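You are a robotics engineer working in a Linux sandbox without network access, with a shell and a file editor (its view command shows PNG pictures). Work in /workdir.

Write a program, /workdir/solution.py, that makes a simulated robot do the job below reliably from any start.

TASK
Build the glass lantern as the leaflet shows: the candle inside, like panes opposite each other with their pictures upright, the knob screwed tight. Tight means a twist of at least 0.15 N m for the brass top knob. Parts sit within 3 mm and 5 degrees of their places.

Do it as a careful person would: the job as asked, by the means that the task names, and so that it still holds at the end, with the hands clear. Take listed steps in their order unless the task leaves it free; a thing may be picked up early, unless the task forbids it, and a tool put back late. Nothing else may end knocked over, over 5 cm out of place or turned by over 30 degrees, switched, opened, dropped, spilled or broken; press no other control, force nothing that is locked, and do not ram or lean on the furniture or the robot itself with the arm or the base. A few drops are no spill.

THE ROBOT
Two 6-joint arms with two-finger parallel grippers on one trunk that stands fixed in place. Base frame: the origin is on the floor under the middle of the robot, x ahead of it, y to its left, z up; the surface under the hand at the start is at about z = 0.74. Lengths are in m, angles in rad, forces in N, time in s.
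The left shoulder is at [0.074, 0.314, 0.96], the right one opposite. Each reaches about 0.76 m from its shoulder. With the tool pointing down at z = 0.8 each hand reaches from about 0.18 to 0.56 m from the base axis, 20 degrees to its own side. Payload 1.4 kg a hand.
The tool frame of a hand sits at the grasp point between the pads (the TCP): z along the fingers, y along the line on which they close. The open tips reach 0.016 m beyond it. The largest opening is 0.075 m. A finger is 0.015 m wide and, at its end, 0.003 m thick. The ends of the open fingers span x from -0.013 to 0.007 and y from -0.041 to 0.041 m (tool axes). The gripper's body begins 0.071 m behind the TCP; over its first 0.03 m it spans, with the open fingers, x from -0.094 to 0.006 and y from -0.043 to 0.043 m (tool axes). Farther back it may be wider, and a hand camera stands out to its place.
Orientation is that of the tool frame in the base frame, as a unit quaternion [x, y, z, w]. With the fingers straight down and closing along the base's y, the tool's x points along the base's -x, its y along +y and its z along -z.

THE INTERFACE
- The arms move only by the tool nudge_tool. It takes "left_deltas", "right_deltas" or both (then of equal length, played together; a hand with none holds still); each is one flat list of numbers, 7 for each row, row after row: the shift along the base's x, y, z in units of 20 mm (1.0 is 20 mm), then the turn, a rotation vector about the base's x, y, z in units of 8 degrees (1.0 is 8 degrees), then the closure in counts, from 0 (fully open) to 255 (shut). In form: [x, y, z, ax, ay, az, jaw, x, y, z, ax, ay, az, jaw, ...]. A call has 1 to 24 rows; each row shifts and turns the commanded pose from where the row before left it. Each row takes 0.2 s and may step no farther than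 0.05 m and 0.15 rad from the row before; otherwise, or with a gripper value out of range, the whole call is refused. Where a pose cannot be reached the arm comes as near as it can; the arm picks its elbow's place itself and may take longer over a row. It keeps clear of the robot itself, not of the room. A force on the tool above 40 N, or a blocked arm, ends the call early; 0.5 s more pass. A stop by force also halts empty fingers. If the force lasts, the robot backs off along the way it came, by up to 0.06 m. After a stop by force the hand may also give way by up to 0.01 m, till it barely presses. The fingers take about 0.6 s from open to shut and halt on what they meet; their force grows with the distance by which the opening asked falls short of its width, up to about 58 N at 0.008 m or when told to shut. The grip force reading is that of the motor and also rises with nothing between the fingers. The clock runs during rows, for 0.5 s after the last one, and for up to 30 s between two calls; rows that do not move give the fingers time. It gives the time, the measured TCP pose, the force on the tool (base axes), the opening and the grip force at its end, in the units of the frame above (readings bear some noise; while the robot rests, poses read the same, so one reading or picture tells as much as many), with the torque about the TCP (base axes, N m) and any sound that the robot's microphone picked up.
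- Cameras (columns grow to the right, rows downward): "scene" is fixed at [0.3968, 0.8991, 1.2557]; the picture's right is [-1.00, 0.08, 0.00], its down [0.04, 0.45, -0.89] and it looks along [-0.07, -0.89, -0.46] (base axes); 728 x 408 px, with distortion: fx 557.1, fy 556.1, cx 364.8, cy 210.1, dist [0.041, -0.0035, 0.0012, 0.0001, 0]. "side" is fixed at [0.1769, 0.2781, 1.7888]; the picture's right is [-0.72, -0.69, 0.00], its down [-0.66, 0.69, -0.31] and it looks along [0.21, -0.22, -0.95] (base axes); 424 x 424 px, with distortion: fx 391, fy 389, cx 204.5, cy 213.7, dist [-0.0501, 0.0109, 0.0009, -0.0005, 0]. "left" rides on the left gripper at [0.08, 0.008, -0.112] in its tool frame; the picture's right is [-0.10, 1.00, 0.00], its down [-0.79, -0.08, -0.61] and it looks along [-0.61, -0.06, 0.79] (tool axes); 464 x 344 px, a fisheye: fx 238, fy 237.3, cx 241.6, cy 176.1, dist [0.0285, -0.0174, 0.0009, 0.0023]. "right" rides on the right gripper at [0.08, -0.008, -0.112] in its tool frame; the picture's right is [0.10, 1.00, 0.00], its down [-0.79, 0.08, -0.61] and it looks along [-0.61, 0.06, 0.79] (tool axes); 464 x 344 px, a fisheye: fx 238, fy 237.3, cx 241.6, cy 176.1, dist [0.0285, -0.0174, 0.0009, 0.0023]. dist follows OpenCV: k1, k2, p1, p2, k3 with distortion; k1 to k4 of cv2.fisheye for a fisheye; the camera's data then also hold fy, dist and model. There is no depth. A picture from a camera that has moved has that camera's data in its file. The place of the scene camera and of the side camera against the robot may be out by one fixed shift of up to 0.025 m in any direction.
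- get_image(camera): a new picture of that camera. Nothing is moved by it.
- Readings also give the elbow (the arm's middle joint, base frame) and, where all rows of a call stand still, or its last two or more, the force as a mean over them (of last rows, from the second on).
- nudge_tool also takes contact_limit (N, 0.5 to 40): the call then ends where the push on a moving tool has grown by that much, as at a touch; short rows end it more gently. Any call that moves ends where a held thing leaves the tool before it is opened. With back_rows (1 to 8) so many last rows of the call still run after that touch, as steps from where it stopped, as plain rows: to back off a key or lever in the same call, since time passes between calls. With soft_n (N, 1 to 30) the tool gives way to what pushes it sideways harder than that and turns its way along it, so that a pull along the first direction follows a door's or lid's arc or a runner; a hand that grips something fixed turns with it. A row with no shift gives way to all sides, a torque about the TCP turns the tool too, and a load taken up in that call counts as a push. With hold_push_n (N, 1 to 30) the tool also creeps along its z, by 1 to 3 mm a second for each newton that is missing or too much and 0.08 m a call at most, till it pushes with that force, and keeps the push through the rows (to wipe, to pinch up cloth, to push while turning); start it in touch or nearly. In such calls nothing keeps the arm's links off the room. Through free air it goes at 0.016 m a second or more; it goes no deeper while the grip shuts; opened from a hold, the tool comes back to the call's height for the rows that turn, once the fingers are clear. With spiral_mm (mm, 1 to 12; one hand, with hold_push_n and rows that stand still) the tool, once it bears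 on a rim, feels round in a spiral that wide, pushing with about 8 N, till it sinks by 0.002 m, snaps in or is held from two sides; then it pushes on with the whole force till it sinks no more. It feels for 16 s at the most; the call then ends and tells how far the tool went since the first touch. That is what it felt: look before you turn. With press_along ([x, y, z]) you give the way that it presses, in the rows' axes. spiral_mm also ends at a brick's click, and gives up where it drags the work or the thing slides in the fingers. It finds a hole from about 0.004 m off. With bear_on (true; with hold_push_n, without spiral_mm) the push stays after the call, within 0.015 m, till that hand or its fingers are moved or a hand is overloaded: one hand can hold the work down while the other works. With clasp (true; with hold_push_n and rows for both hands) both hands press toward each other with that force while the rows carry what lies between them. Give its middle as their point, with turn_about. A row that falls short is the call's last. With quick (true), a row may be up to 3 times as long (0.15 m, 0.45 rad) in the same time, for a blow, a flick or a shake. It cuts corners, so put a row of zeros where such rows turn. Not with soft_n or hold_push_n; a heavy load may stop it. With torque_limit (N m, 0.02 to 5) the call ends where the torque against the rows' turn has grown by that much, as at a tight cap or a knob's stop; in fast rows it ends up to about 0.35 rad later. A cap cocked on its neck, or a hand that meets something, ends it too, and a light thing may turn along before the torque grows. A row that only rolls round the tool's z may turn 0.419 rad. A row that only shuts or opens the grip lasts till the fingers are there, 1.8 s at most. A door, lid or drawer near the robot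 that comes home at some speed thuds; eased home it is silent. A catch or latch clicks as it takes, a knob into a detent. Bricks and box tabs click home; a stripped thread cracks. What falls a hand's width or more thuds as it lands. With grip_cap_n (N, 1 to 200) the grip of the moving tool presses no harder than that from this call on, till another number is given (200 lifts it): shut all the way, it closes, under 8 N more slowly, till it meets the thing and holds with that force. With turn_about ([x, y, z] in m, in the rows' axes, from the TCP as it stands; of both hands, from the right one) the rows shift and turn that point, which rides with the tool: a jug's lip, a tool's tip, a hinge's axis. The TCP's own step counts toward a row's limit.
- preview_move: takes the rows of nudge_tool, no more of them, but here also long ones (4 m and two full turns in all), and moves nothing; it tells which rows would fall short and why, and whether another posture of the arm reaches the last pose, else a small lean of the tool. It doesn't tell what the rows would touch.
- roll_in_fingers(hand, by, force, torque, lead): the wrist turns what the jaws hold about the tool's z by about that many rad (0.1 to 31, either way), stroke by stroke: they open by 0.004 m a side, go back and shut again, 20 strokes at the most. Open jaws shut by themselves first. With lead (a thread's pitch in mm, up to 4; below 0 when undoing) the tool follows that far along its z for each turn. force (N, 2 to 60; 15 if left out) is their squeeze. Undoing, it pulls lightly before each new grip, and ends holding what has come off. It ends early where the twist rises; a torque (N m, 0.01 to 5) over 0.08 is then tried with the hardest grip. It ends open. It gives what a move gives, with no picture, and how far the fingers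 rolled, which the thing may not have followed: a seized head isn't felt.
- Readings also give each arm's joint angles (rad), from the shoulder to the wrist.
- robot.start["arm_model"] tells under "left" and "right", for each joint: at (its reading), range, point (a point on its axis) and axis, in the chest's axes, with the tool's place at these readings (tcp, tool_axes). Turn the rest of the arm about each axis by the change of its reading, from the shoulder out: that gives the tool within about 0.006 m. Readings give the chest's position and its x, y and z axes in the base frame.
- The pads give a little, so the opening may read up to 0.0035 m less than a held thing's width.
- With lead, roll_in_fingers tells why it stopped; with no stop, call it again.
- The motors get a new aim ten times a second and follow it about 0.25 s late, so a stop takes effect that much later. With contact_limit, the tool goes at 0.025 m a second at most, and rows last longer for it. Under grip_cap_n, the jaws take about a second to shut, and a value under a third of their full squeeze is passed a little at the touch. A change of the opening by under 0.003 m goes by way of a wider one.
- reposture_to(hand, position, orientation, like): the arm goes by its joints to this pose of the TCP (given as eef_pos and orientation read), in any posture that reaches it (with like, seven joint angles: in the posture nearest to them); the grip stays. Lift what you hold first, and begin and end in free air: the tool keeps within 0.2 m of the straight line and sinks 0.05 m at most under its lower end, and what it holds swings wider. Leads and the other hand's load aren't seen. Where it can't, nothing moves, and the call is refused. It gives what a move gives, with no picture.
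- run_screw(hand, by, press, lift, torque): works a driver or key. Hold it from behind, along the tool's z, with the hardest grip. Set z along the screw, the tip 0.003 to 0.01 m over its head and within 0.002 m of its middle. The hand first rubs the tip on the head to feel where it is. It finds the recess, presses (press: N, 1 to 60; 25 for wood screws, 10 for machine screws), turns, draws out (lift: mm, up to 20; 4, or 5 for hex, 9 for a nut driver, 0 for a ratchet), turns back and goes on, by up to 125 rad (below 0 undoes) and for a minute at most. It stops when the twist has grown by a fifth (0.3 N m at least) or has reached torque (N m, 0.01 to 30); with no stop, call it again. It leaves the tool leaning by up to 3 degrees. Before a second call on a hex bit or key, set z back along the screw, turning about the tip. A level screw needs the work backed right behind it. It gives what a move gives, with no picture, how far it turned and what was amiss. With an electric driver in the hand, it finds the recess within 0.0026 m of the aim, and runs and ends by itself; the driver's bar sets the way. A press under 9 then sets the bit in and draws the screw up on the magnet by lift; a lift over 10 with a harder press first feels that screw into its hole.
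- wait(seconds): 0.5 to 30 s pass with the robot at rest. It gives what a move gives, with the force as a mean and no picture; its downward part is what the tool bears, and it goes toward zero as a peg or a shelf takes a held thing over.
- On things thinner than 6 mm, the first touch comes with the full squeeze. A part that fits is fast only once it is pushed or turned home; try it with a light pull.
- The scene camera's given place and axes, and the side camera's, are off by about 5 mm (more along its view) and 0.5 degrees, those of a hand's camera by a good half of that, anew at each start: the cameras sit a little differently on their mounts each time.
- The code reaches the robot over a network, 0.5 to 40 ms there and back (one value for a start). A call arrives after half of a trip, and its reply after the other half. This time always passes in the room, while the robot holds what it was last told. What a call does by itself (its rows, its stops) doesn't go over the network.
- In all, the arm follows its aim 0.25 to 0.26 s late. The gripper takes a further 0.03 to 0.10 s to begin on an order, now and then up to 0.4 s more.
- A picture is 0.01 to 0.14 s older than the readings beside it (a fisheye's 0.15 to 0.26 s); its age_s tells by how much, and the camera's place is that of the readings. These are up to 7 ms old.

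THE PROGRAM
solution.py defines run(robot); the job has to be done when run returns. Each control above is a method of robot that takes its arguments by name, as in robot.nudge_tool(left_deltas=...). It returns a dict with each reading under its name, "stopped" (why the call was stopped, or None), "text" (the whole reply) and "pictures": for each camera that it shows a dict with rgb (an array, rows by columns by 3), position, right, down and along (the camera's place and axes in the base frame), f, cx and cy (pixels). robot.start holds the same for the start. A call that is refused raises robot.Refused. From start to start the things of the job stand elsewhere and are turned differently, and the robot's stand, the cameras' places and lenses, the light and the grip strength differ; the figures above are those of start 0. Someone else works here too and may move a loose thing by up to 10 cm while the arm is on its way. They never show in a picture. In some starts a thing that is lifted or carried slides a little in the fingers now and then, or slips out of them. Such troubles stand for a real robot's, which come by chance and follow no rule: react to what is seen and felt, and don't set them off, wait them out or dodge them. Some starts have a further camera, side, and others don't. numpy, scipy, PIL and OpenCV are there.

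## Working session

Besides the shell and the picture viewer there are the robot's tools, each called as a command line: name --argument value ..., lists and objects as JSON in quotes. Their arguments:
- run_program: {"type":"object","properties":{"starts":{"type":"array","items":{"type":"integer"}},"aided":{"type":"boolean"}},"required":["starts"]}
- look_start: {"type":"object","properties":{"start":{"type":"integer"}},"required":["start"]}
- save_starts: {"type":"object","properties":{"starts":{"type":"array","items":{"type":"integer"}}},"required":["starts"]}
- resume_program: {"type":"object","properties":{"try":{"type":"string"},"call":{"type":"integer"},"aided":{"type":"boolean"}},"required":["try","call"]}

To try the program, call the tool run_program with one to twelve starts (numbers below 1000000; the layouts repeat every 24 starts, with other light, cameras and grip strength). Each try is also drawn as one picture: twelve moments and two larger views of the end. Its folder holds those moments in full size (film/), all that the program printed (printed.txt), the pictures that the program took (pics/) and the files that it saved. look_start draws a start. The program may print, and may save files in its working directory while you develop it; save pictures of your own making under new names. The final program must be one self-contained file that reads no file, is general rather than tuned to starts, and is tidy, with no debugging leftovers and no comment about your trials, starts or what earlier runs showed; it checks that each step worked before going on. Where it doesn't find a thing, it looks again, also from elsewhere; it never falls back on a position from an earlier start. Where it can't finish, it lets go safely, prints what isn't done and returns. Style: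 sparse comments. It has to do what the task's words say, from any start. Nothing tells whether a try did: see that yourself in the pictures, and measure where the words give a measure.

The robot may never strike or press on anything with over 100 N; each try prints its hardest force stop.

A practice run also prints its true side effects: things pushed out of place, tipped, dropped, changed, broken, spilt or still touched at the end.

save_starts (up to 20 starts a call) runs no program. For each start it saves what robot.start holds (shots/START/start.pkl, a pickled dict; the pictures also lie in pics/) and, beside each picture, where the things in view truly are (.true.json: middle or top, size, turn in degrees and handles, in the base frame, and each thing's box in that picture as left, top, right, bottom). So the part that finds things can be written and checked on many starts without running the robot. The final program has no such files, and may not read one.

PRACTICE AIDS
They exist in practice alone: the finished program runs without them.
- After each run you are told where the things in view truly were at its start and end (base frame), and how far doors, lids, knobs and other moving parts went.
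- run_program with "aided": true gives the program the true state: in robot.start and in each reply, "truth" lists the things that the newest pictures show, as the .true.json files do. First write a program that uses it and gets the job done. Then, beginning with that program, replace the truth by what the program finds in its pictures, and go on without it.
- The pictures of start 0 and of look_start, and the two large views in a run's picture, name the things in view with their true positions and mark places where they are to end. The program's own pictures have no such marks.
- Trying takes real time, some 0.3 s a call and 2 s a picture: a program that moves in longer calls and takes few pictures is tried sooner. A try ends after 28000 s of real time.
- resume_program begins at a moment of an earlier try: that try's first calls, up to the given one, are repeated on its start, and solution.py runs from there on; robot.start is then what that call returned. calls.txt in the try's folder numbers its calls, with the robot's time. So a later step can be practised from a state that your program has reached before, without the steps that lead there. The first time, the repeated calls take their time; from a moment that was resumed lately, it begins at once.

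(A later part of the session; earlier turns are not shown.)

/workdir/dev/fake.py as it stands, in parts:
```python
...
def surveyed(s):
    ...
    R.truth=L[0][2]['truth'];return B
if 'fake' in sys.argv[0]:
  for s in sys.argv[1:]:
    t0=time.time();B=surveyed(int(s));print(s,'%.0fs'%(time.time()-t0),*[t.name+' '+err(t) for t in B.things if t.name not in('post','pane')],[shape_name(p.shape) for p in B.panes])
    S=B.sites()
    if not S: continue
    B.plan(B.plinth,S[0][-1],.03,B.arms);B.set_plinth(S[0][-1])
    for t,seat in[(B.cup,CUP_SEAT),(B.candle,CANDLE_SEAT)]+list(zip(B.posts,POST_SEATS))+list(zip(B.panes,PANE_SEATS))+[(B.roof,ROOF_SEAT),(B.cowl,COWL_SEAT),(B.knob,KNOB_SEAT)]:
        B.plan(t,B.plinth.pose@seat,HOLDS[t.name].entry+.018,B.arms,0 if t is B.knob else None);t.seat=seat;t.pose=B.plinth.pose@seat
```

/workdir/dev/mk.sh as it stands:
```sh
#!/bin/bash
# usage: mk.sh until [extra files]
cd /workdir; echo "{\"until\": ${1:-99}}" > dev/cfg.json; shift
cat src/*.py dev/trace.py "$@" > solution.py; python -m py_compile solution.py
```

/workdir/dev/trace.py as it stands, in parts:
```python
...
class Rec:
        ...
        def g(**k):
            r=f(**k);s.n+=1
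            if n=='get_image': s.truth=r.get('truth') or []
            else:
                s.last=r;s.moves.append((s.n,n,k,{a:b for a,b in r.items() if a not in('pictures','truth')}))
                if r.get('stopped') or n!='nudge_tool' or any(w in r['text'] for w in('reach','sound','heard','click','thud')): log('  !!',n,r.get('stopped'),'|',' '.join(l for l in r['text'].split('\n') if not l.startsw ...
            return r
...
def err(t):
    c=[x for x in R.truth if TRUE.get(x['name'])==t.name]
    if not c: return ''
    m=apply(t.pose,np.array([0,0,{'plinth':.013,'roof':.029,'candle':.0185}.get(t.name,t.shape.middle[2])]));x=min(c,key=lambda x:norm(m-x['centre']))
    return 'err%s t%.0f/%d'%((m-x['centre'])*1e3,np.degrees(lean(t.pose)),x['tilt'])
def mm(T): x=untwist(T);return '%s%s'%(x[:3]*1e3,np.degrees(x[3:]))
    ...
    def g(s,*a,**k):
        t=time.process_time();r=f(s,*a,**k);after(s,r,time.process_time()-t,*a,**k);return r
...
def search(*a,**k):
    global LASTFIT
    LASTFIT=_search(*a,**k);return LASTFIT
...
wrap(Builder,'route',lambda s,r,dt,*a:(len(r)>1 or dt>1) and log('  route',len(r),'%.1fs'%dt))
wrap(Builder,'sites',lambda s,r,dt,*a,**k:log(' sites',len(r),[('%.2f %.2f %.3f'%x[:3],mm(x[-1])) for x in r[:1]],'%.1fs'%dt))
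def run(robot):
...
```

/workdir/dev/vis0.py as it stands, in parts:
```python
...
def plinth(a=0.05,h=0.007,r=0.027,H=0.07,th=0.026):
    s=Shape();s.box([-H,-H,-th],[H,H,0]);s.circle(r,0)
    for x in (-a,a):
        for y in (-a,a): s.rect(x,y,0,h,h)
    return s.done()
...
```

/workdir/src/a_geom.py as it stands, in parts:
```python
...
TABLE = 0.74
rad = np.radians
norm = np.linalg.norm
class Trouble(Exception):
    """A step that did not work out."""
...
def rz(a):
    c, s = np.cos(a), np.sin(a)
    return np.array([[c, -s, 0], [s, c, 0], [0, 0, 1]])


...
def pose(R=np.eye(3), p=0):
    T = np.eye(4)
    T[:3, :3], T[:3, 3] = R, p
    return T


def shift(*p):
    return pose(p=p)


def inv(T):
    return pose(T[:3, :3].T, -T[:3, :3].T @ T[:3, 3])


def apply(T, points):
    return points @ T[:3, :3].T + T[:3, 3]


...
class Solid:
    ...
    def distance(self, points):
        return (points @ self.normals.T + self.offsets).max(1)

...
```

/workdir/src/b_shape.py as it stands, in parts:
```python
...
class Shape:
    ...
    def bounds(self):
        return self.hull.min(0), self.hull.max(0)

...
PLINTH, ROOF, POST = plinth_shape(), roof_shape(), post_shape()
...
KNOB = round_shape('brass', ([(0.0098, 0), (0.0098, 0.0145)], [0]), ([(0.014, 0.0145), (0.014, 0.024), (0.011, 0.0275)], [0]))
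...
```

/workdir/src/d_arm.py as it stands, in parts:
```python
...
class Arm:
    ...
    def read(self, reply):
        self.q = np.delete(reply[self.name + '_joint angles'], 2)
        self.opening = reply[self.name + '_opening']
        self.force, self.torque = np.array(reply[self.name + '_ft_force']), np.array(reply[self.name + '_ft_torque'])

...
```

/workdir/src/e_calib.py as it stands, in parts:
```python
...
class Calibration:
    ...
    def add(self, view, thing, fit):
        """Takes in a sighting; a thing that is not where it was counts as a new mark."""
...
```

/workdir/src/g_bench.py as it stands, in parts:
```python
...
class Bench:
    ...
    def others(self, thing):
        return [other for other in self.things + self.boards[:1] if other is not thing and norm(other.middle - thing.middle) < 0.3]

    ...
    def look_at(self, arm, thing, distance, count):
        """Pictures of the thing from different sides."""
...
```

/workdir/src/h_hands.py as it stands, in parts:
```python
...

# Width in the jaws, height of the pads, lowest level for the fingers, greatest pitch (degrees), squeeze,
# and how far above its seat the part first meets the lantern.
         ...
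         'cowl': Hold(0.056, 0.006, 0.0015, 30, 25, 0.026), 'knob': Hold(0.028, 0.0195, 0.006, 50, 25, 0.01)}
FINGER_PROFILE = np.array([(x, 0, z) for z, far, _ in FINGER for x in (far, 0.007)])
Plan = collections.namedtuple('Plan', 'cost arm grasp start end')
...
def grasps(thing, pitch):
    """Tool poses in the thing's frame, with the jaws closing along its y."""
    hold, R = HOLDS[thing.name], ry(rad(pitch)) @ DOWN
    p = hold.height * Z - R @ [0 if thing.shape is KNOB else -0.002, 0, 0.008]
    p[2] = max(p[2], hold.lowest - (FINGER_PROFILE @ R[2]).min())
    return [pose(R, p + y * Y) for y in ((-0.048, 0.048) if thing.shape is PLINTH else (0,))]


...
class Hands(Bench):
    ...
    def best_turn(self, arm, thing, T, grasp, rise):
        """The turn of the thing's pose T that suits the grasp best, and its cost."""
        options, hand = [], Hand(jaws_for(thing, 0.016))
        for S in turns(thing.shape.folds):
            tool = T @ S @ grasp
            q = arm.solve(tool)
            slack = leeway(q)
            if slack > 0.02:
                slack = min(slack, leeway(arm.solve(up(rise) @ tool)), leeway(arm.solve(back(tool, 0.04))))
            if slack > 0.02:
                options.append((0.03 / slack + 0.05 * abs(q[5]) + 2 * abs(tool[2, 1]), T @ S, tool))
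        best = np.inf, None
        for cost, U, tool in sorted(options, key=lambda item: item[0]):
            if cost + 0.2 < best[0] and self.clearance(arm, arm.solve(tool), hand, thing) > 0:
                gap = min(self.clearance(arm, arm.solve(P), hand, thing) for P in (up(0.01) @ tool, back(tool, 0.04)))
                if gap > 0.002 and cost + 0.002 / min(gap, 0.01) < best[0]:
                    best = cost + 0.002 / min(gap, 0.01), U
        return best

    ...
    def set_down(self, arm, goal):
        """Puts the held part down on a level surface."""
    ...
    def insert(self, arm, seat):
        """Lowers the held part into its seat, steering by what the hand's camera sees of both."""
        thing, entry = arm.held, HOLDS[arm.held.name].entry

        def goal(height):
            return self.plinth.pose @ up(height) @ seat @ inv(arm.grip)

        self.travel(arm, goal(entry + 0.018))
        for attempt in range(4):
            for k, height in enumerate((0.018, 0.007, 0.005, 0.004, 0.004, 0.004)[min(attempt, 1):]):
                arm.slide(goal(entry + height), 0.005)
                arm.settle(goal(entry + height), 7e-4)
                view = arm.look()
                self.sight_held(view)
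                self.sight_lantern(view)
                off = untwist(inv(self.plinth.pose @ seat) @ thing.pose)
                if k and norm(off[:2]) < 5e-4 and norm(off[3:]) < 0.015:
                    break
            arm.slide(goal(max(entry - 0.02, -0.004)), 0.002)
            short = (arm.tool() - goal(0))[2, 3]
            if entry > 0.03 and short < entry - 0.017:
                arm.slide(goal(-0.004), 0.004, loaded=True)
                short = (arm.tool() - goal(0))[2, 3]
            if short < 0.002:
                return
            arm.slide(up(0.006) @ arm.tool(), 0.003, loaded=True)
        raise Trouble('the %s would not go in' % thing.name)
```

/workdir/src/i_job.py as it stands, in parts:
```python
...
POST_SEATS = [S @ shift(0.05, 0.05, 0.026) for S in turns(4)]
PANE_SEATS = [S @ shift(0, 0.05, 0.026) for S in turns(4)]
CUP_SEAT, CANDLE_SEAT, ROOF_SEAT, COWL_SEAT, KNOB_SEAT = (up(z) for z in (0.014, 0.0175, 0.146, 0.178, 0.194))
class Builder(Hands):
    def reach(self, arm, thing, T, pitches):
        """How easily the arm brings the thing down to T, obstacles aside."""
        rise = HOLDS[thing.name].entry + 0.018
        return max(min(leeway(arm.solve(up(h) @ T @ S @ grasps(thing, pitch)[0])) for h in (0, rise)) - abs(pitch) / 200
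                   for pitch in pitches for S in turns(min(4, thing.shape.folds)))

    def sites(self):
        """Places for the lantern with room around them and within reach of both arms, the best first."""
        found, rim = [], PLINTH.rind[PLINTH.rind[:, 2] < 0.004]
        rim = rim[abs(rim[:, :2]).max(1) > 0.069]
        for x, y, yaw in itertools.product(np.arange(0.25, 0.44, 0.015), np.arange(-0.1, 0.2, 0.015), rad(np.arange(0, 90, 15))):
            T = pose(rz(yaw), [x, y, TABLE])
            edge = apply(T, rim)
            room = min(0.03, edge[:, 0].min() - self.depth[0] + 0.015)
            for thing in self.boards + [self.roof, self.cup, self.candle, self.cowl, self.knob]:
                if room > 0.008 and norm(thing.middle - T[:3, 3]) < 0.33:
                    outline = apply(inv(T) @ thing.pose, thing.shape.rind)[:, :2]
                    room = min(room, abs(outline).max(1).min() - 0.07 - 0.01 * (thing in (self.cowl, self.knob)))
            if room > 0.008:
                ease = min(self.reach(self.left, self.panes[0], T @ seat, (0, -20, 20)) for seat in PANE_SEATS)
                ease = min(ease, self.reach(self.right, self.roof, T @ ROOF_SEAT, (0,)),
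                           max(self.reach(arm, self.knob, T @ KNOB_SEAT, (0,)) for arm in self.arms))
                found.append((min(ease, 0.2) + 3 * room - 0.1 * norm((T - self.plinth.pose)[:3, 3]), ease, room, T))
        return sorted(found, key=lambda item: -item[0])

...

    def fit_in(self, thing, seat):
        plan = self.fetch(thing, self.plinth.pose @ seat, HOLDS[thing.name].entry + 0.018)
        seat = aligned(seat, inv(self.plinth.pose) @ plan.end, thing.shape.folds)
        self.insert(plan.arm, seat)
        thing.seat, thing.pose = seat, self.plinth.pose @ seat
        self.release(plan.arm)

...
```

```bash
cd /workdir; python - <<'E'
s=open('src/h_hands.py').read()
a=s.index("# Width in the jaws");b=s.index("FINGER_PROFILE")
s=s[:a]+'''# Width in the jaws, height of the pads, the tool's x that lies on the part's axis, lowest level for the fingers,
# greatest pitch (degrees), squeeze, and how far above its seat the part first meets the lantern.
Hold = collections.namedtuple('Hold', 'width height x lowest pitch force entry')
HOLDS = {
    'plinth': Hold(0.044, 0.02, -0.002, 0.016, 30, 45, 0),
    'cup': Hold(0.052, 0.019, -0.002, 0.0138, 30, 25, 0.012),
    'candle': Hold(0.0404, 0.03, -0.002, 0.0235, 50, 15, 0.0205),
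    'post': Hold(0.018, 0.1, -0.002, 0, 40, 30, 0.011),
    'pane': Hold(0.003, 0.08, -0.01, 0, 40, 25, 0.131),
    'roof': Hold(0.04, 0.022, -0.002, 0.0145, 30, 45, 0.011),
    'cowl': Hold(0.056, 0.006, -0.002, 0.0015, 30, 25, 0.026),
    'knob': Hold(0.028, 0.0195, 0, 0.006, 50, 25, 0.01),
}
HOVER = 0.014
'''+s[b:]
s=s.replace("R @ [0 if thing.shape is KNOB else -0.002, 0, 0.008]","R @ [hold.x, 0, 0.008]").replace("entry + 0.018","entry + HOVER").replace("(0.018, 0.007,","(HOVER, 0.007,")
s=s.replace("0.03 / slack + 0.05","0.02 / slack + 0.05")
open('src/h_hands.py','w').write(s)
s=open('src/i_job.py').read()
s=s.replace("entry + 0.018","entry + HOVER")
a=s.index("    def sites(self):");b=s.index("    def fit_in(")
s=s[:a]+'''    def in_way(self, thing, site):
        """How far the thing keeps from the plinth's edge, were the plinth at the site."""
        outline = apply(inv(site) @ thing.pose, thing.shape.rind)[:, :2]
        return abs(outline).max(1).min() - 0.07

    def sites(self):
        """Places for the lantern with room around them and within easy reach, the best first."""
        found, small = [], [self.cup, self.candle, self.cowl, self.knob]
        for x, y, yaw in itertools.product(np.arange(0.25, 0.44, 0.015), np.arange(-0.09, 0.22, 0.015), rad(np.arange(0, 90, 15))):
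            T = pose(rz(yaw), [x, y, TABLE])
            room = min(0.03, apply(T, PLINTH.hull)[:, 0].min() - self.depth[0] + 0.015, self.in_way(self.roof, T))
            room = min([room] + [self.in_way(board, T) for board in self.boards if room > 0.008])
            ease = max(self.reach(arm, self.knob, T @ KNOB_SEAT, (0,)) for arm in self.arms) if room > 0.008 else 0
            if ease > 0.05:
                ease = min([ease] + [self.reach(self.left, self.panes[0], T @ seat, (0, -20, 20)) for seat in PANE_SEATS])
                ease = min(ease, self.reach(self.right, self.roof, T @ ROOF_SEAT, (0, -20, 20)), 0.2)
                crowd = [thing for thing in small if self.in_way(thing, T) < 0.022]
                found.append((ease + 2 * room - 0.03 * len(crowd) - 0.03 * norm((T - self.plinth.pose)[:3, 3]), ease, room, crowd, T))
        return sorted(found, key=lambda item: -item[0])

    def spots(self, thing, site):
        """Free level places for a part, those that both arms reach best first."""
        found, radius = [], thing.shape.bounds[1][0]
        for x, y in itertools.product(np.arange(self.depth[0] + radius + 0.025, 0.56, 0.02), np.arange(-0.45, 0.3, 0.02)):
            place = np.array([x, y, TABLE + 0.011])
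            rack, board = (board.distance(place - 0.005 * Z)[0] for board in self.boards)
            inside = (self.boards[1].shape.bounds[1] - abs(apply(inv(self.boards[1].pose), place)))[:2].min()
            room = min(other.distance(place + 0.008 * Z)[0] for other in self.things + self.fixtures[1:] if other is not thing)
            room = min(room, rack, abs(apply(inv(site), place)[:2]).max() - 0.09, board + 0.01 if inside < 0 else inside + 0.02) - radius
            if room > 0.022:
                cost = max(np.hypot(x - 0.06, y - 0.3), np.hypot(x - 0.06, y + 0.3)) - min(room, 0.05)
                found.append((cost, shift(x, y, TABLE + 0.012 * (inside > 0))))
        return [T for _, T in sorted(found, key=lambda item: item[0])]

    def fetch(self, thing, goal, rise, steepest=None):
        """Picks the thing up with a grasp that suits the goal too, or returns None if there is no such grasp."""
        for _ in range(4):
            plan = self.plan(thing, goal, rise, self.arms, steepest)
            if plan is None or self.pick(thing, plan):
                return plan
        raise Trouble('the %s keeps moving' % thing.name)

    def stage(self, thing, site, suits=lambda: True):
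        """Moves the thing to a free spot that suits."""
        for T in self.spots(thing, site)[:40]:
            thing.pose, was = T, thing.pose
            good, thing.pose = suits(), was
            plan = good and self.fetch(thing, T, 0.025)
            if plan:
                return self.set_down(plan.arm, plan.end)
        raise Trouble('no spot for the %s' % thing.name)

    def place_plinth(self):
        *_, crowd, site = self.sites()[0]
        for thing in crowd:
            self.stage(thing, site)
        plan = self.fetch(self.plinth, site, 0.03)
        self.set_down(plan.arm, plan.end)
        for view in self.look_at(self.left, self.plinth, 0.26, 3) + self.look_at(self.right, self.plinth, 0.26, 2):
            view.place()
            fit = search([view], PLINTH, [self.plinth.pose], 0.01, [0.01] * 3 + [0.05] * 3, self.others(self.plinth))
            if fit.match > 0.75:
                self.calibration.add(view, self.plinth, fit)

    def bring(self, thing, seat):
        """Picks the part up for its seat, by way of a free spot where one grasp will not do."""
        task = thing, self.plinth.pose @ seat, HOLDS[thing.name].entry + HOVER
        steepest = 0 if thing is self.knob else None
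        plan = self.fetch(*task, steepest)
        if plan is None:
            self.stage(thing, self.plinth.pose, lambda: self.plan(*task, self.arms, steepest))
            plan = self.fetch(*task, steepest)
        if plan is None:
            raise Trouble('no way to carry the %s' % thing.name)
        return plan

'''+s[b:]
s=s.replace("        plan = self.fetch(thing, self.plinth.pose @ seat, HOLDS[thing.name].entry + HOVER)\n        seat = aligned","        plan = self.bring(thing, seat)\n        seat = aligned")
open('src/i_job.py','w').write(s)
s=open('dev/trace.py').read()
s=s.replace("('%.2f %.2f %.3f'%x[:3],mm(x[-1]))","('%.2f %.2f %.3f'%x[:3],[t.name for t in x[3]],mm(x[-1]))")
open('dev/trace.py','w').write(s)
s=open('dev/fake.py').read()
s=s[:s.index("if 'fake' in")]+'''if 'fake' in sys.argv[0]:
  for s in sys.argv[1:]:
    B=surveyed(int(s));print(s,*[t.name+' '+err(t) for t in B.things if t.name not in('post','pane') and (abs(float(err(t).split('t')[1].split('/')[0])-float(err(t).split('/')[1]))>6 or max(map(abs,map(float,err(t)[4:].split(']')[0].split())))>4)])
    S=B.sites();LOG=open('/dev/null','w');o=[];t0=time.time()
    if not S: continue
    def pick(t,p): o.append('%s:%s%.0f/%.1f'%(t.name,p.arm.name[0],np.degrees(np.arctan2(-p.grasp[0,2],-p.grasp[2,2]))+.01,p.cost));B.cur=t;return True
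    def sd(arm,g): B.cur.pose=g;o.append('->%.2f,%.2f'%tuple(g[:2,3]))
    B.pick,B.set_down,B.look_at=pick,sd,lambda *a:[]
    try: B.place_plinth()
    except Exception as e: o.append('!!'+repr(e))
    for t,seat in[(B.cup,CUP_SEAT),(B.candle,CANDLE_SEAT)]+list(zip(B.posts,POST_SEATS))+list(zip(B.panes,PANE_SEATS))+[(B.roof,ROOF_SEAT),(B.cowl,COWL_SEAT),(B.knob,KNOB_SEAT)]:
        try: B.bring(t,seat)
        except Trouble as e: o.append('!!'+str(e))
        t.seat=seat;t.pose=B.plinth.pose@seat
    print('   ',*o,'%.0fs'%(time.time()-t0))
'''
open('dev/fake.py','w').write(s)
E
dev/mk.sh 5; export OMP_NUM_THREADS=1 OPENBLAS_NUM_THREADS=1; python dev/fake.py 24 25 26 27 28 29 > /tmp/a.txt 2>&1 & python dev/fake.py 30 31 32 33 34 35 > /tmp/b.txt 2>&1; wait; cat /tmp/a.txt /tmp/b.txt
```

```text
24
16  sites 341 [('0.19 0.17 0.030', ['cup'], '[325. 120. 740.][0. 0. 0.]')] 2.8s
    cup:l0/0.5 ->0.29,-0.03 plinth:l0/0.6 ->0.33,0.12 cup:l0/0.5 candle:r-10/0.7 post:l0/0.5 post:l0/0.5 post:l0/0.6 post:l-10/0.7 pane:l0/0.7 pane:l0/0.8 pane:l-10/0.9 pane:l0/1.2 roof:r-20/0.9 cowl:r-20/1.0 knob:l0/0.8 3s
25
16  sites 5 [('-0.01 -0.03 0.011', [], '[370.  60. 740.][ 0.  0. 75.]')] 0.5s
    plinth:l0/0.5 ->0.37,0.06 cup:r0/0.6 candle:r0/0.7 post:l0/0.6 post:l0/0.6 post:l-10/0.7 post:l-30/1.0 pane:l-10/0.9 pane:l0/1.0 pane:l-10/1.3 !!no spot for the pane roof:r-20/0.9 cowl:r20/1.1 !!no spot for the knob 2s
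26
16  sites 132 [('0.16 0.11 0.030', [], '[370. 105. 740.][0. 0. 0.]')] 1.1s
    plinth:l0/0.5 ->0.37,0.11 cup:l0/0.5 candle:r0/0.6 post:l0/0.5 post:l0/0.5 post:l0/0.7 post:l-20/0.9 pane:l0/0.9 pane:l0/0.8 pane:l-10/1.0 !!no spot for the pane roof:r-20/0.9 !!no spot for the cowl knob:r0/0.6 ->0.32,-0.05 knob:l0/0.7 8s
27 candle err[-1.9  0.6  2.6] t92/0 knob err[ 2.1 -4.6 -0.8] t89/94
16  sites 249 [('0.17 0.13 0.025', [], '[325. 105. 740.][0. 0. 0.]')] 2.1s
    plinth:l0/0.5 ->0.33,0.11 cup:r0/0.6 candle:l50/1.6 post:l0/0.5 post:l0/0.5 post:l0/0.6 post:l-10/0.7 pane:l0/0.8 pane:l0/0.8 pane:l-10/0.9 pane:l-20/1.5 roof:r-20/0.8 cowl:l-10/0.7 !!no spot for the knob 6s
28
16  sites 430 [('0.14 0.11 0.030', ['cup'], '[295. 150. 740.][0. 0. 0.]')] 3.2s
    cup:l0/0.5 ->0.24,-0.01 plinth:l0/0.5 ->0.30,0.15 cup:l0/0.5 candle:l0/0.6 post:l0/0.5 post:l0/0.5 post:l0/0.6 post:l-10/0.7 pane:l-10/0.9 pane:l-10/0.9 pane:l-10/0.9 pane:l-20/1.3 roof:l-20/1.1 cowl:r-30/1.0 knob:r0/0.6 ->0.22,-0.01 knob:l0/0.9 4s
29
16  sites 241 [('0.16 0.10 0.028', [], '[370.  90. 740.][0. 0. 0.]')] 1.8s
    plinth:l0/0.5 ->0.37,0.09 !!no spot for the cup candle:l40/1.3 post:l0/0.5 post:l0/0.5 post:l0/0.6 post:l-20/0.9 pane:l0/0.8 pane:l0/0.8 pane:l-10/1.0 !!no spot for the pane roof:r-20/0.9 cowl:r-20/1.0 knob:r0/0.5 ->0.33,-0.05 knob:l0/0.7 4s
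30 knob err[-1.5  2.3  0.9] t90/0
16  sites 84 [('0.08 0.05 0.030', ['cup'], '[370. 105. 740.][0. 0. 0.]')] 1.1s
    cup:l0/0.5 ->0.33,-0.05 plinth:l0/0.6 ->0.37,0.11 cup:l0/0.5 candle:r0/0.6 post:l0/0.6 post:l0/0.6 post:l-10/0.7 post:l-30/1.0 pane:l-10/0.9 pane:l-10/0.9 pane:l-20/1.3 !!no spot for the pane roof:r-20/0.9 cowl:r-30/1.2 !!no spot for the knob 3s
31 knob err[ 2.1 -3.2 -0.4] t92/0
16  sites 231 [('0.06 0.03 0.015', [], '[310.  15. 740.][0. 0. 0.]')] 1.8s
    plinth:r-10/0.7 ->0.31,0.01 cup:r0/0.5 candle:r0/0.5 post:l0/0.6 post:l0/0.7 post:l-10/0.8 post:l-20/0.9 pane:l-10/1.0 pane:l-20/1.3 pane:l-20/1.3 !!no spot for the pane roof:r0/0.6 cowl:r0/0.6 !!no spot for the knob 5s
32
16  sites 651 [('0.26 0.20 0.030', [], '[325. 120. 740.][ 0.  0. 30.]')] 4.4s
    plinth:l0/0.5 ->0.33,0.12 cup:l0/0.5 candle:l0/0.5 post:l0/0.5 post:l0/0.5 post:l0/0.5 post:l0/0.5 pane:l0/0.8 pane:l0/0.7 pane:l0/0.7 pane:l0/0.9 roof:l-20/0.9 cowl:r-20/0.9 knob:l0/0.7 5s
33 candle err[-1.4  0.5 -1.2] t89/0
16  sites 670 [('0.25 0.20 0.030', [], '[295. 120. 740.][0. 0. 0.]')] 4.5s
    plinth:l0/0.5 ->0.30,0.12 cup:l0/0.5 candle:l50/1.7 post:l0/0.5 post:l0/0.5 post:l0/0.5 post:l0/0.6 pane:l0/0.7 pane:l0/0.7 pane:l0/0.8 pane:l0/0.9 roof:r-20/0.9 cowl:r-30/1.0 knob:r0/0.7 ->0.23,-0.01 knob:l0/0.6 5s
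34
16  sites 308 [('0.21 0.16 0.029', [], '[325. 120. 740.][0. 0. 0.]')] 2.3s
    plinth:l0/0.6 ->0.33,0.12 cup:r0/0.6 candle:l0/0.5 post:l0/0.5 post:l0/0.5 post:l0/0.6 post:l-10/0.7 pane:l0/0.8 pane:l0/0.8 pane:l-10/0.9 pane:l10/1.8 roof:r-20/1.0 cowl:r-20/0.9 knob:r0/0.8 ->0.28,-0.03 knob:l0/0.7 3s
35
16  sites 245 [('0.21 0.16 0.027', [], '[325. 120. 740.][0. 0. 0.]')] 2.3s
    plinth:l0/0.5 ->0.33,0.12 cup:r0/0.6 candle:r0/0.7 post:l0/0.5 post:l0/0.5 post:l0/0.6 post:l-10/0.7 pane:l0/0.8 pane:l0/0.8 pane:l-10/0.9 pane:l-10/1.2 roof:r-20/0.9 cowl:r-20/0.9 knob:r10/0.9 ->0.27,-0.03 knob:l0/0.7 3s
```

```bash
cd /workdir; ls; wc -l src/*.py dev/*.py; cat dev/mk.sh; cat src/a_geom.py src/b_shape.py
```

```text
__pycache__
dev
pics
runs
shots
solution.py
src
start0
v
   193 src/a_geom.py
   174 src/b_shape.py
   186 src/c_view.py
   137 src/d_arm.py
    63 src/e_calib.py
   118 src/f_find.py
   207 src/g_bench.py
   168 src/h_hands.py
   104 src/i_job.py
    22 dev/cal0.py
    31 dev/col.py
    33 dev/e1.py
    27 dev/e2.py
    46 dev/e3.py
    20 dev/e4.py
    31 dev/fake.py
    25 dev/find1.py
    11 dev/harness.py
    31 dev/kin.py
    50 dev/lib.py
    30 dev/model.py
    33 dev/model2.py
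    14 dev/mont.py
    17 dev/pfit.py
    14 dev/sight.py
    94 dev/trace.py
   119 dev/vis0.py
    32 dev/xbase.py
  2030 total
#!/bin/bash
# usage: mk.sh until [extra files]
cd /workdir; echo "{\"until\": ${1:-99}}" > dev/cfg.json; shift
cat src/*.py dev/trace.py "$@" > solution.py; python -m py_compile solution.py
"""Builds the glass lantern: cup, candle, posts, panes, roof, cowl and knob."""
import collections
import functools
import itertools

import cv2
import numpy as np
from scipy.spatial import ConvexHull
from scipy.spatial.transform import Rotation

# ---------------------------------------------------------------- geometry

X, Y, Z = np.eye(3)
DOWN = np.diag([-1.0, 1.0, -1.0])
TABLE = 0.74
rad = np.radians
norm = np.linalg.norm


class Trouble(Exception):
    """A step that did not work out."""


def rx(a):
    c, s = np.cos(a), np.sin(a)
    return np.array([[1, 0, 0], [0, c, -s], [0, s, c]])


def ry(a):
    c, s = np.cos(a), np.sin(a)
    return np.array([[c, 0, s], [0, 1, 0], [-s, 0, c]])


def rz(a):
    c, s = np.cos(a), np.sin(a)
    return np.array([[c, -s, 0], [s, c, 0], [0, 0, 1]])


def rot(v):
    return cv2.Rodrigues(np.array(v, float))[0]


def rotvec(R):
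    return Rotation.from_matrix(R).as_rotvec()


def skew(v):
    return np.array([[0, -v[2], v[1]], [v[2], 0, -v[0]], [-v[1], v[0], 0]])


def unit(v):
    return v / (norm(v, axis=-1, keepdims=True) + 1e-12)


def pose(R=np.eye(3), p=0):
    T = np.eye(4)
    T[:3, :3], T[:3, 3] = R, p
    return T


def shift(*p):
    return pose(p=p)


def inv(T):
    return pose(T[:3, :3].T, -T[:3, :3].T @ T[:3, 3])


def apply(T, points):
    return points @ T[:3, :3].T + T[:3, 3]


def twist(x):
    return pose(rot(x[3:]), x[:3])


def untwist(T):
    return np.r_[T[:3, 3], rotvec(T[:3, :3])]


def adjoint(T):
    A = np.zeros((6, 6))
    A[:3, :3] = A[3:, 3:] = T[:3, :3]
    A[:3, 3:] = skew(T[:3, 3]) @ T[:3, :3]
    return A


def blend(A, B, t):
    turn = rotvec(B[:3, :3] @ A[:3, :3].T)
    return pose(rot(t * turn) @ A[:3, :3], A[:3, 3] + t * (B[:3, 3] - A[:3, 3]))


def lean(T):
    return np.arccos(np.clip(T[2, 2], -1, 1))


def heading(T):
    return np.arctan2(T[1, 0] - T[0, 1], T[0, 0] + T[1, 1])


def turns(count):
    return [pose(rz(2 * np.pi * k / count)) for k in range(count)]


def aligned(T, other, folds):
    """T, turned by its own symmetry so that it points most nearly like the other pose."""
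    angle, step = heading(inv(T) @ other), 2 * np.pi / folds
    return T @ pose(rz(angle if folds > 4 else step * round(angle / step)))


def corners(lo, hi):
    return np.array(list(itertools.product(*zip(lo, hi))), float)


class Solid:
    """A convex body, kept as its bounding planes."""

    def __init__(self, points):
        self.points = np.array(points, float)
        planes = np.unique(ConvexHull(self.points).equations.round(6), axis=0)
        self.normals, self.offsets = planes[:, :3], planes[:, 3]
        self.centre = self.points.mean(0)
        self.radius = norm(self.points - self.centre, axis=1).max()

    def distance(self, points):
        return (points @ self.normals.T + self.offsets).max(1)

    def rind(self, step):
        """Points on the edges and faces, about one step apart."""
        rows = [self.points]
        for a, b, c in self.points[ConvexHull(self.points).simplices]:
            n = int(2 * max(norm(a - b), norm(b - c), norm(c - a)) / step) + 1
            rows += [a + (b - a) * i / n + np.outer(np.arange(n + 1 - i), c - a) / n for i in range(n + 1)]
        rows = np.vstack(rows)
        return rows[np.unique(np.round(rows / step), axis=0, return_index=True)[1]]

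    def hides(self, points, eye, grow):
        start = points @ self.normals.T + self.offsets - grow
        end = self.normals @ eye + self.offsets - grow
        t = start / (start - end + 1e-12)
        enter = np.where(start > end, t, 0).max(1).clip(0)
        leave = np.where(start < end, t, 1).min(1).clip(None, 1)
        return enter < leave


# ---------------------------------------------------------------- kinematics

UPPER, FORE, FORE_ANGLE = 0.264, np.hypot(0.245, 0.06), np.arctan2(0.06, 0.245)
WRIST = np.array([0.044, 0, 0.1663])
LOWEST = np.array([-1.5, -1.2, 0.5, -1.536, 0.4, -2.059])
HIGHEST = np.array([1.5, 1.7, 2.9, 1.536, 2.74, 2.059])


def chain(side, q):
    """Joint points, joint axes and tool pose; side is 1 for the left arm, -1 for the right."""
    R = rz(-side * q[0])
    base = np.array([0.06, 0.3 * side, 0.96])
    shoulder = base + 0.02 * R[:, 0]
    elbow = shoulder + R @ ry(q[1]) @ [0, 0, UPPER]
    pitch = elbow + R @ ry(q[1] + q[2] - np.pi / 2) @ [0.245, 0, 0.06]
    P = R @ ry(q[1] + q[2] + q[3] - np.pi)
    wrist = pitch - 0.074 * P[:, 2]
    Q = P @ rx(side * (q[4] - np.pi / 2))
    tool = Q @ rz(side * q[5]) @ DOWN
    axes = np.array([-side * Z, R[:, 1], R[:, 1], R[:, 1], side * P[:, 0], side * Q[:, 2]])
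    return np.array([base, shoulder, elbow, pitch, wrist, wrist]), axes, pose(tool, wrist + tool @ WRIST)


def joints_for(side, T):
    """Joint angles for a tool pose; out of reach, the elbow comes out straight."""
    R = T[:3, :3]
    w = T[:3, 3] - R @ WRIST - [0.06, 0.3 * side, 0.96]
    yaw = np.arctan2(w[1], w[0])
    M = rz(-yaw) @ R @ DOWN
    phi = np.arctan2(M[0, 2], M[2, 2])
    r, z = np.hypot(w[0], w[1]) - 0.02 + 0.074 * np.sin(phi), w[2] + 0.074 * np.cos(phi)
    span = np.hypot(r, z)
    bend = np.arccos(min(1, max(-1, (span ** 2 - UPPER ** 2 - FORE ** 2) / (2 * UPPER * FORE))))
    lift = np.arctan2(r, z) - np.arctan2(FORE * np.sin(bend), UPPER + FORE * np.cos(bend))
    return np.array([-side * yaw, lift, bend + FORE_ANGLE, phi + np.pi - lift - bend - FORE_ANGLE,
                     np.pi / 2 - side * np.arcsin(min(1, max(-1, M[1, 2]))), side * np.arctan2(M[1, 0], M[1, 1])])


def leeway(q):
    return min((q - LOWEST).min(), (HIGHEST - q).min())


def sag_torques(side, q):
    points, axes, tool = chain(side, q)
    places = np.array([points[1:3].mean(0), points[2:4].mean(0), points[4], apply(tool, np.array([-0.04, 0, -0.11]))])
    carried = np.array([[0, 0, 0, 0], [1.4, 1, 0.5, 1], [0, 1, 0.5, 1], [0, 0, 0.5, 1], [0, 0, 0, 1], [0, 0, 0, 1]])
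    lever = carried @ places - carried.sum(1)[:, None] * points
    return 9.81 * (axes[:, 1] * lever[:, 0] - axes[:, 0] * lever[:, 1])


# ---------------------------------------------------------------- shapes

class Shape:
    """Edges, skin and convex bodies of a part, with z along its upright axis."""

    def __init__(self, colour, folds):
        self.colour, self.folds = colour, folds
        self.edges, self.skin = np.zeros((0, 13)), np.zeros((0, 6))
        self.solids, self.cones, self.wells = [], [], []

    def line(self, a, b, face, other=None, step=0.004, sharp=True):
        """An edge between two faces; one that is not sharp shows only as an outline."""
        a, b = np.array(a, float), np.array(b, float)
        count = max(2, round(norm(b - a) / step))
        trim = min(0.0015 / norm(b - a), 0.25)
        rest = np.r_[unit(b - a), face, face if other is None else other, sharp]
        self.edges = np.vstack([self.edges] + [np.r_[a + t * (b - a), rest] for t in np.linspace(trim, 1 - trim, count)])

    def box(self, lo, hi, step=0.004, drawn=True):
        lo, hi = np.array(lo, float), np.array(hi, float)
        self.solids.append(Solid(corners(lo, hi)))
        axes = np.eye(3)
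        for i, j, k in ((0, 1, 2), (1, 2, 0), (2, 0, 1)):
            across = [np.linspace(lo[n], hi[n], 2 * max(2, int((hi[n] - lo[n]) / 0.008)) + 1)[1::2] for n in (j, k)]
            for side, level in ((-1, lo[i]), (1, hi[i])):
                points = [np.r_[level * axes[i] + u * axes[j] + v * axes[k], side * axes[i]] for u, v in itertools.product(*across)]
                self.skin = np.vstack([self.skin, points])
            for a, b in itertools.product((-1, 1), repeat=2) if drawn else ():
                p = (hi if a > 0 else lo) * axes[j] + (hi if b > 0 else lo) * axes[k]
                self.line(p + lo * axes[i], p + hi * axes[i], a * axes[j], b * axes[k], step)

    def opening(self, x, y, z, a, b):
        rim = [(x - a, y - b, z), (x + a, y - b, z), (x + a, y + b, z), (x - a, y + b, z)]
        for i in range(4):
            self.line(rim[i - 1], rim[i], Z, step=0.003)

    def ring(self, r, z, below=(0, 1), above=(0, 1), sharp=True):
        count = int(np.clip(2 * np.pi * r / 0.003, 12, 48))
        rows = [np.r_[R @ [r, 0, z], R @ Y, R @ [below[0], 0, below[1]], R @ [above[0], 0, above[1]], sharp]
                for R in map(rz, np.arange(count) * 2 * np.pi / count)]
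        self.edges = np.vstack([self.edges, rows])

    def well(self, r, floor, top):
        self.ring(r, top)
        self.wells.append((top, np.array([np.r_[S[:3, :3] @ [r, 0, floor], S[:3, 1], 0, 0, 0] for S in turns(48)])))

    def lathe(self, profile, sharp):
        """A convex turned body from (radius, height) pairs; sharp lists the pairs that are creases."""
        profile = np.array(profile, float)
        along = unit(np.diff(profile, axis=0))
        faces = np.vstack([[0, -1], along[:, ::-1] * [1, -1], [0, 1]])
        spokes = [rz(a) for a in np.arange(16) * np.pi / 8]
        self.solids.append(Solid([R @ [r, 0, z] for r, z in profile for R in spokes]))
        for i, (r, z) in enumerate(profile):
            self.ring(r, z, faces[i], faces[i + 1], i in sharp)
        self.cones += [(a, b, n) for a, b, n in zip(profile, profile[1:], faces[1:]) if norm(b - a) > 0.004]
        closed = np.vstack([[0, profile[0, 1]], profile, [0, profile[-1, 1]]])
        for a, b, n in zip(closed, closed[1:], faces):
            count = max(1, round(norm(b - a) / 0.007))
            for r, z in a + np.outer(np.arange(count) + 0.5, b - a) / count:
                self.skin = np.vstack([self.skin] + [np.r_[R @ [r, 0, z], R @ [n[0], 0, n[1]]] for R in spokes])

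    def unhidden(self, points, eye):
        return ~np.any([solid.hides(points, eye, -3e-4) for solid in self.solids] + [np.zeros(len(points))], axis=0)

    def contour(self, eye):
        """Points and directions of the edges that show from the eye, and the way out of the shape at its outline."""
        sight = unit(eye - self.edges[:, :3])
        facing = np.c_[(sight * self.edges[:, 6:9]).sum(1), (sight * self.edges[:, 9:12]).sum(1)]
        outline = facing.min(1) < 0.03
        rows = np.c_[self.edges[:, :6], (self.edges[:, 6:9] + self.edges[:, 9:12]) * outline[:, None]]
        rows = [rows[(facing.max(1) > 0.03) & ((self.edges[:, 12] > 0) | outline)]]
        for a, b, n in self.cones:
            cosine = (n[0] * a[0] - n[1] * (eye[2] - a[1])) / (n[0] * np.hypot(*eye[:2]) + 1e-12)
            for side in (-1, 1) if abs(cosine) < 0.97 else ():
                R = rz(np.arctan2(eye[1], eye[0]) + side * np.arccos(cosine))
                start, span = R @ [a[0], 0, a[1]], R @ [b[0] - a[0], 0, b[1] - a[1]]
                count = round(norm(span) / 0.0025)
                rows += [np.r_[start + span * (k + 0.5) / count, unit(span), R @ [n[0], 0, n[1]]] for k in range(count)]
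        rows = np.vstack(rows)
        rows = [rows[self.unhidden(rows[:, :3], eye)]]
        for top, floor in self.wells if eye[2] > 0.05 else ():
            passing = floor[:, :2] + (eye[:2] - floor[:, :2]) * (top - floor[0, 2]) / (eye[2] - floor[0, 2])
            rows.append(floor[norm(passing, axis=1) < floor[0, 0] - 0.001])
        points, directions, faces = np.hsplit(np.vstack(rows), 3)
        out = unit(np.cross(directions, eye - points))
        out *= np.sign((out * faces).sum(1))[:, None]
        return points, directions, out * self.unhidden(2 * (points + 0.002 * out) - eye, eye)[:, None]

    def surface(self, eye):
        points = self.skin[(unit(eye - self.skin[:, :3]) * self.skin[:, 3:]).sum(1) > 0.3, :3]
        points = points[::len(points) // 250 + 1]
        return points[self.unhidden(points, eye)]

    def hull(self):
        return np.vstack([solid.points for solid in self.solids])

    def rind(self):
        return np.vstack([solid.rind(0.008) for solid in self.solids])

    def bounds(self):
        return self.hull.min(0), self.hull.max(0)

    @property
    def middle(self):
        return np.mean(self.bounds, 0)


def plinth_shape():
    shape = Shape('dark', 4)
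    shape.box((-0.07, -0.07, 0.0016), (0.07, 0.07, 0.026))
    shape.well(0.0268, 0.014, 0.026)
    for x, y in itertools.product((-0.05, 0.05), repeat=2):
        shape.opening(x, y, 0.026, 0.0068, 0.0068)
    return shape


def roof_shape():
    shape = Shape('dark', 4)
    shape.box((-0.067, -0.067, 0.0009), (0.067, 0.067, 0.012))
    shape.box((-0.0199, -0.0199, 0.012), (0.0199, 0.0199, 0.032), step=0.003)
    shape.box((-0.003, -0.003, 0.032), (0.003, 0.003, 0.058), drawn=False)
    for x, y in itertools.product((-0.05, 0.05), repeat=2):
        shape.opening(x, y, 0.012, 0.0068, 0.0068)
    for side in (-0.0312, 0.0312):
        shape.opening(side, 0, 0.012, 0.0032, 0.0146)
        shape.opening(0, side, 0.012, 0.0146, 0.0032)
    return shape


def post_shape():
    shape = Shape('wood', 4)
    half, groove, tenon = 0.0089, 0.0023, 0.0057
    shape.box((-half, -half, 0), (half, half, 0.12), drawn=False)
    for R in map(rz, np.arange(4) * np.pi / 2):
        shape.line(R @ [half, half, 0], R @ [half, half, 0.12], R @ X, R @ Y, step=0.006)
        for side in (-1, 1):
            shape.line(R @ [half, side * groove, 0], R @ [half, side * groove, 0.12], R @ X, step=0.006)
            for z, end in ((0, -Z), (0.12, Z)):
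                shape.line(R @ [half, side * groove, z], R @ [half, side * half, z], R @ X, end, step=0.002)
        for z, end in ((-0.0107, -Z), (0.1307, Z)):
            shape.line(R @ [tenon, -0.005, z], R @ [tenon, 0.005, z], R @ X, end, step=0.002, sharp=False)
    shape.box((-tenon, -tenon, -0.0107), (tenon, tenon, 0.1307), drawn=False)
    return shape


def slab_shape(colour, x, y, foot, top, step):
    shape = Shape(colour, 2)
    shape.box((-x, -y, foot), (x, y, top), step)
    return shape


def round_shape(colour, *pieces):
    shape = Shape(colour, 24)
    for profile, sharp in pieces:
        shape.lathe(profile, sharp)
    return shape


PLINTH, ROOF, POST = plinth_shape(), roof_shape(), post_shape()
RACK, BOARD = (slab_shape('board', 0.135, 0.12, 0.001, top, 0.006) for top in (0.018, 0.012))
PANES = [slab_shape(colour, 0.044, 0.0015, 0, 0.118, 0.004) for colour in ('orange', 'green')]
CANDLE = round_shape('wax', ([(0.0202, 0), (0.0202, 0.0365)], [0, 1]))
KNOB = round_shape('brass', ([(0.0098, 0), (0.0098, 0.0145)], [0]), ([(0.014, 0.0145), (0.014, 0.024), (0.011, 0.0275)], [0]))
COWL = round_shape('copper', ([(0.0279, 0), (0.0279, 0.0098), (0.008, 0.016)], [0, 1]))
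COWL.ring(0.0035, 0.016)
CUP = round_shape('brass', ([(0.026, 0), (0.026, 0.024)], [1]))
CUP.edges = CUP.edges[CUP.edges[:, 2] > 0]  # the mirroring wall hides its foot
CUP.well(0.0228, 0.0035, 0.024)
```

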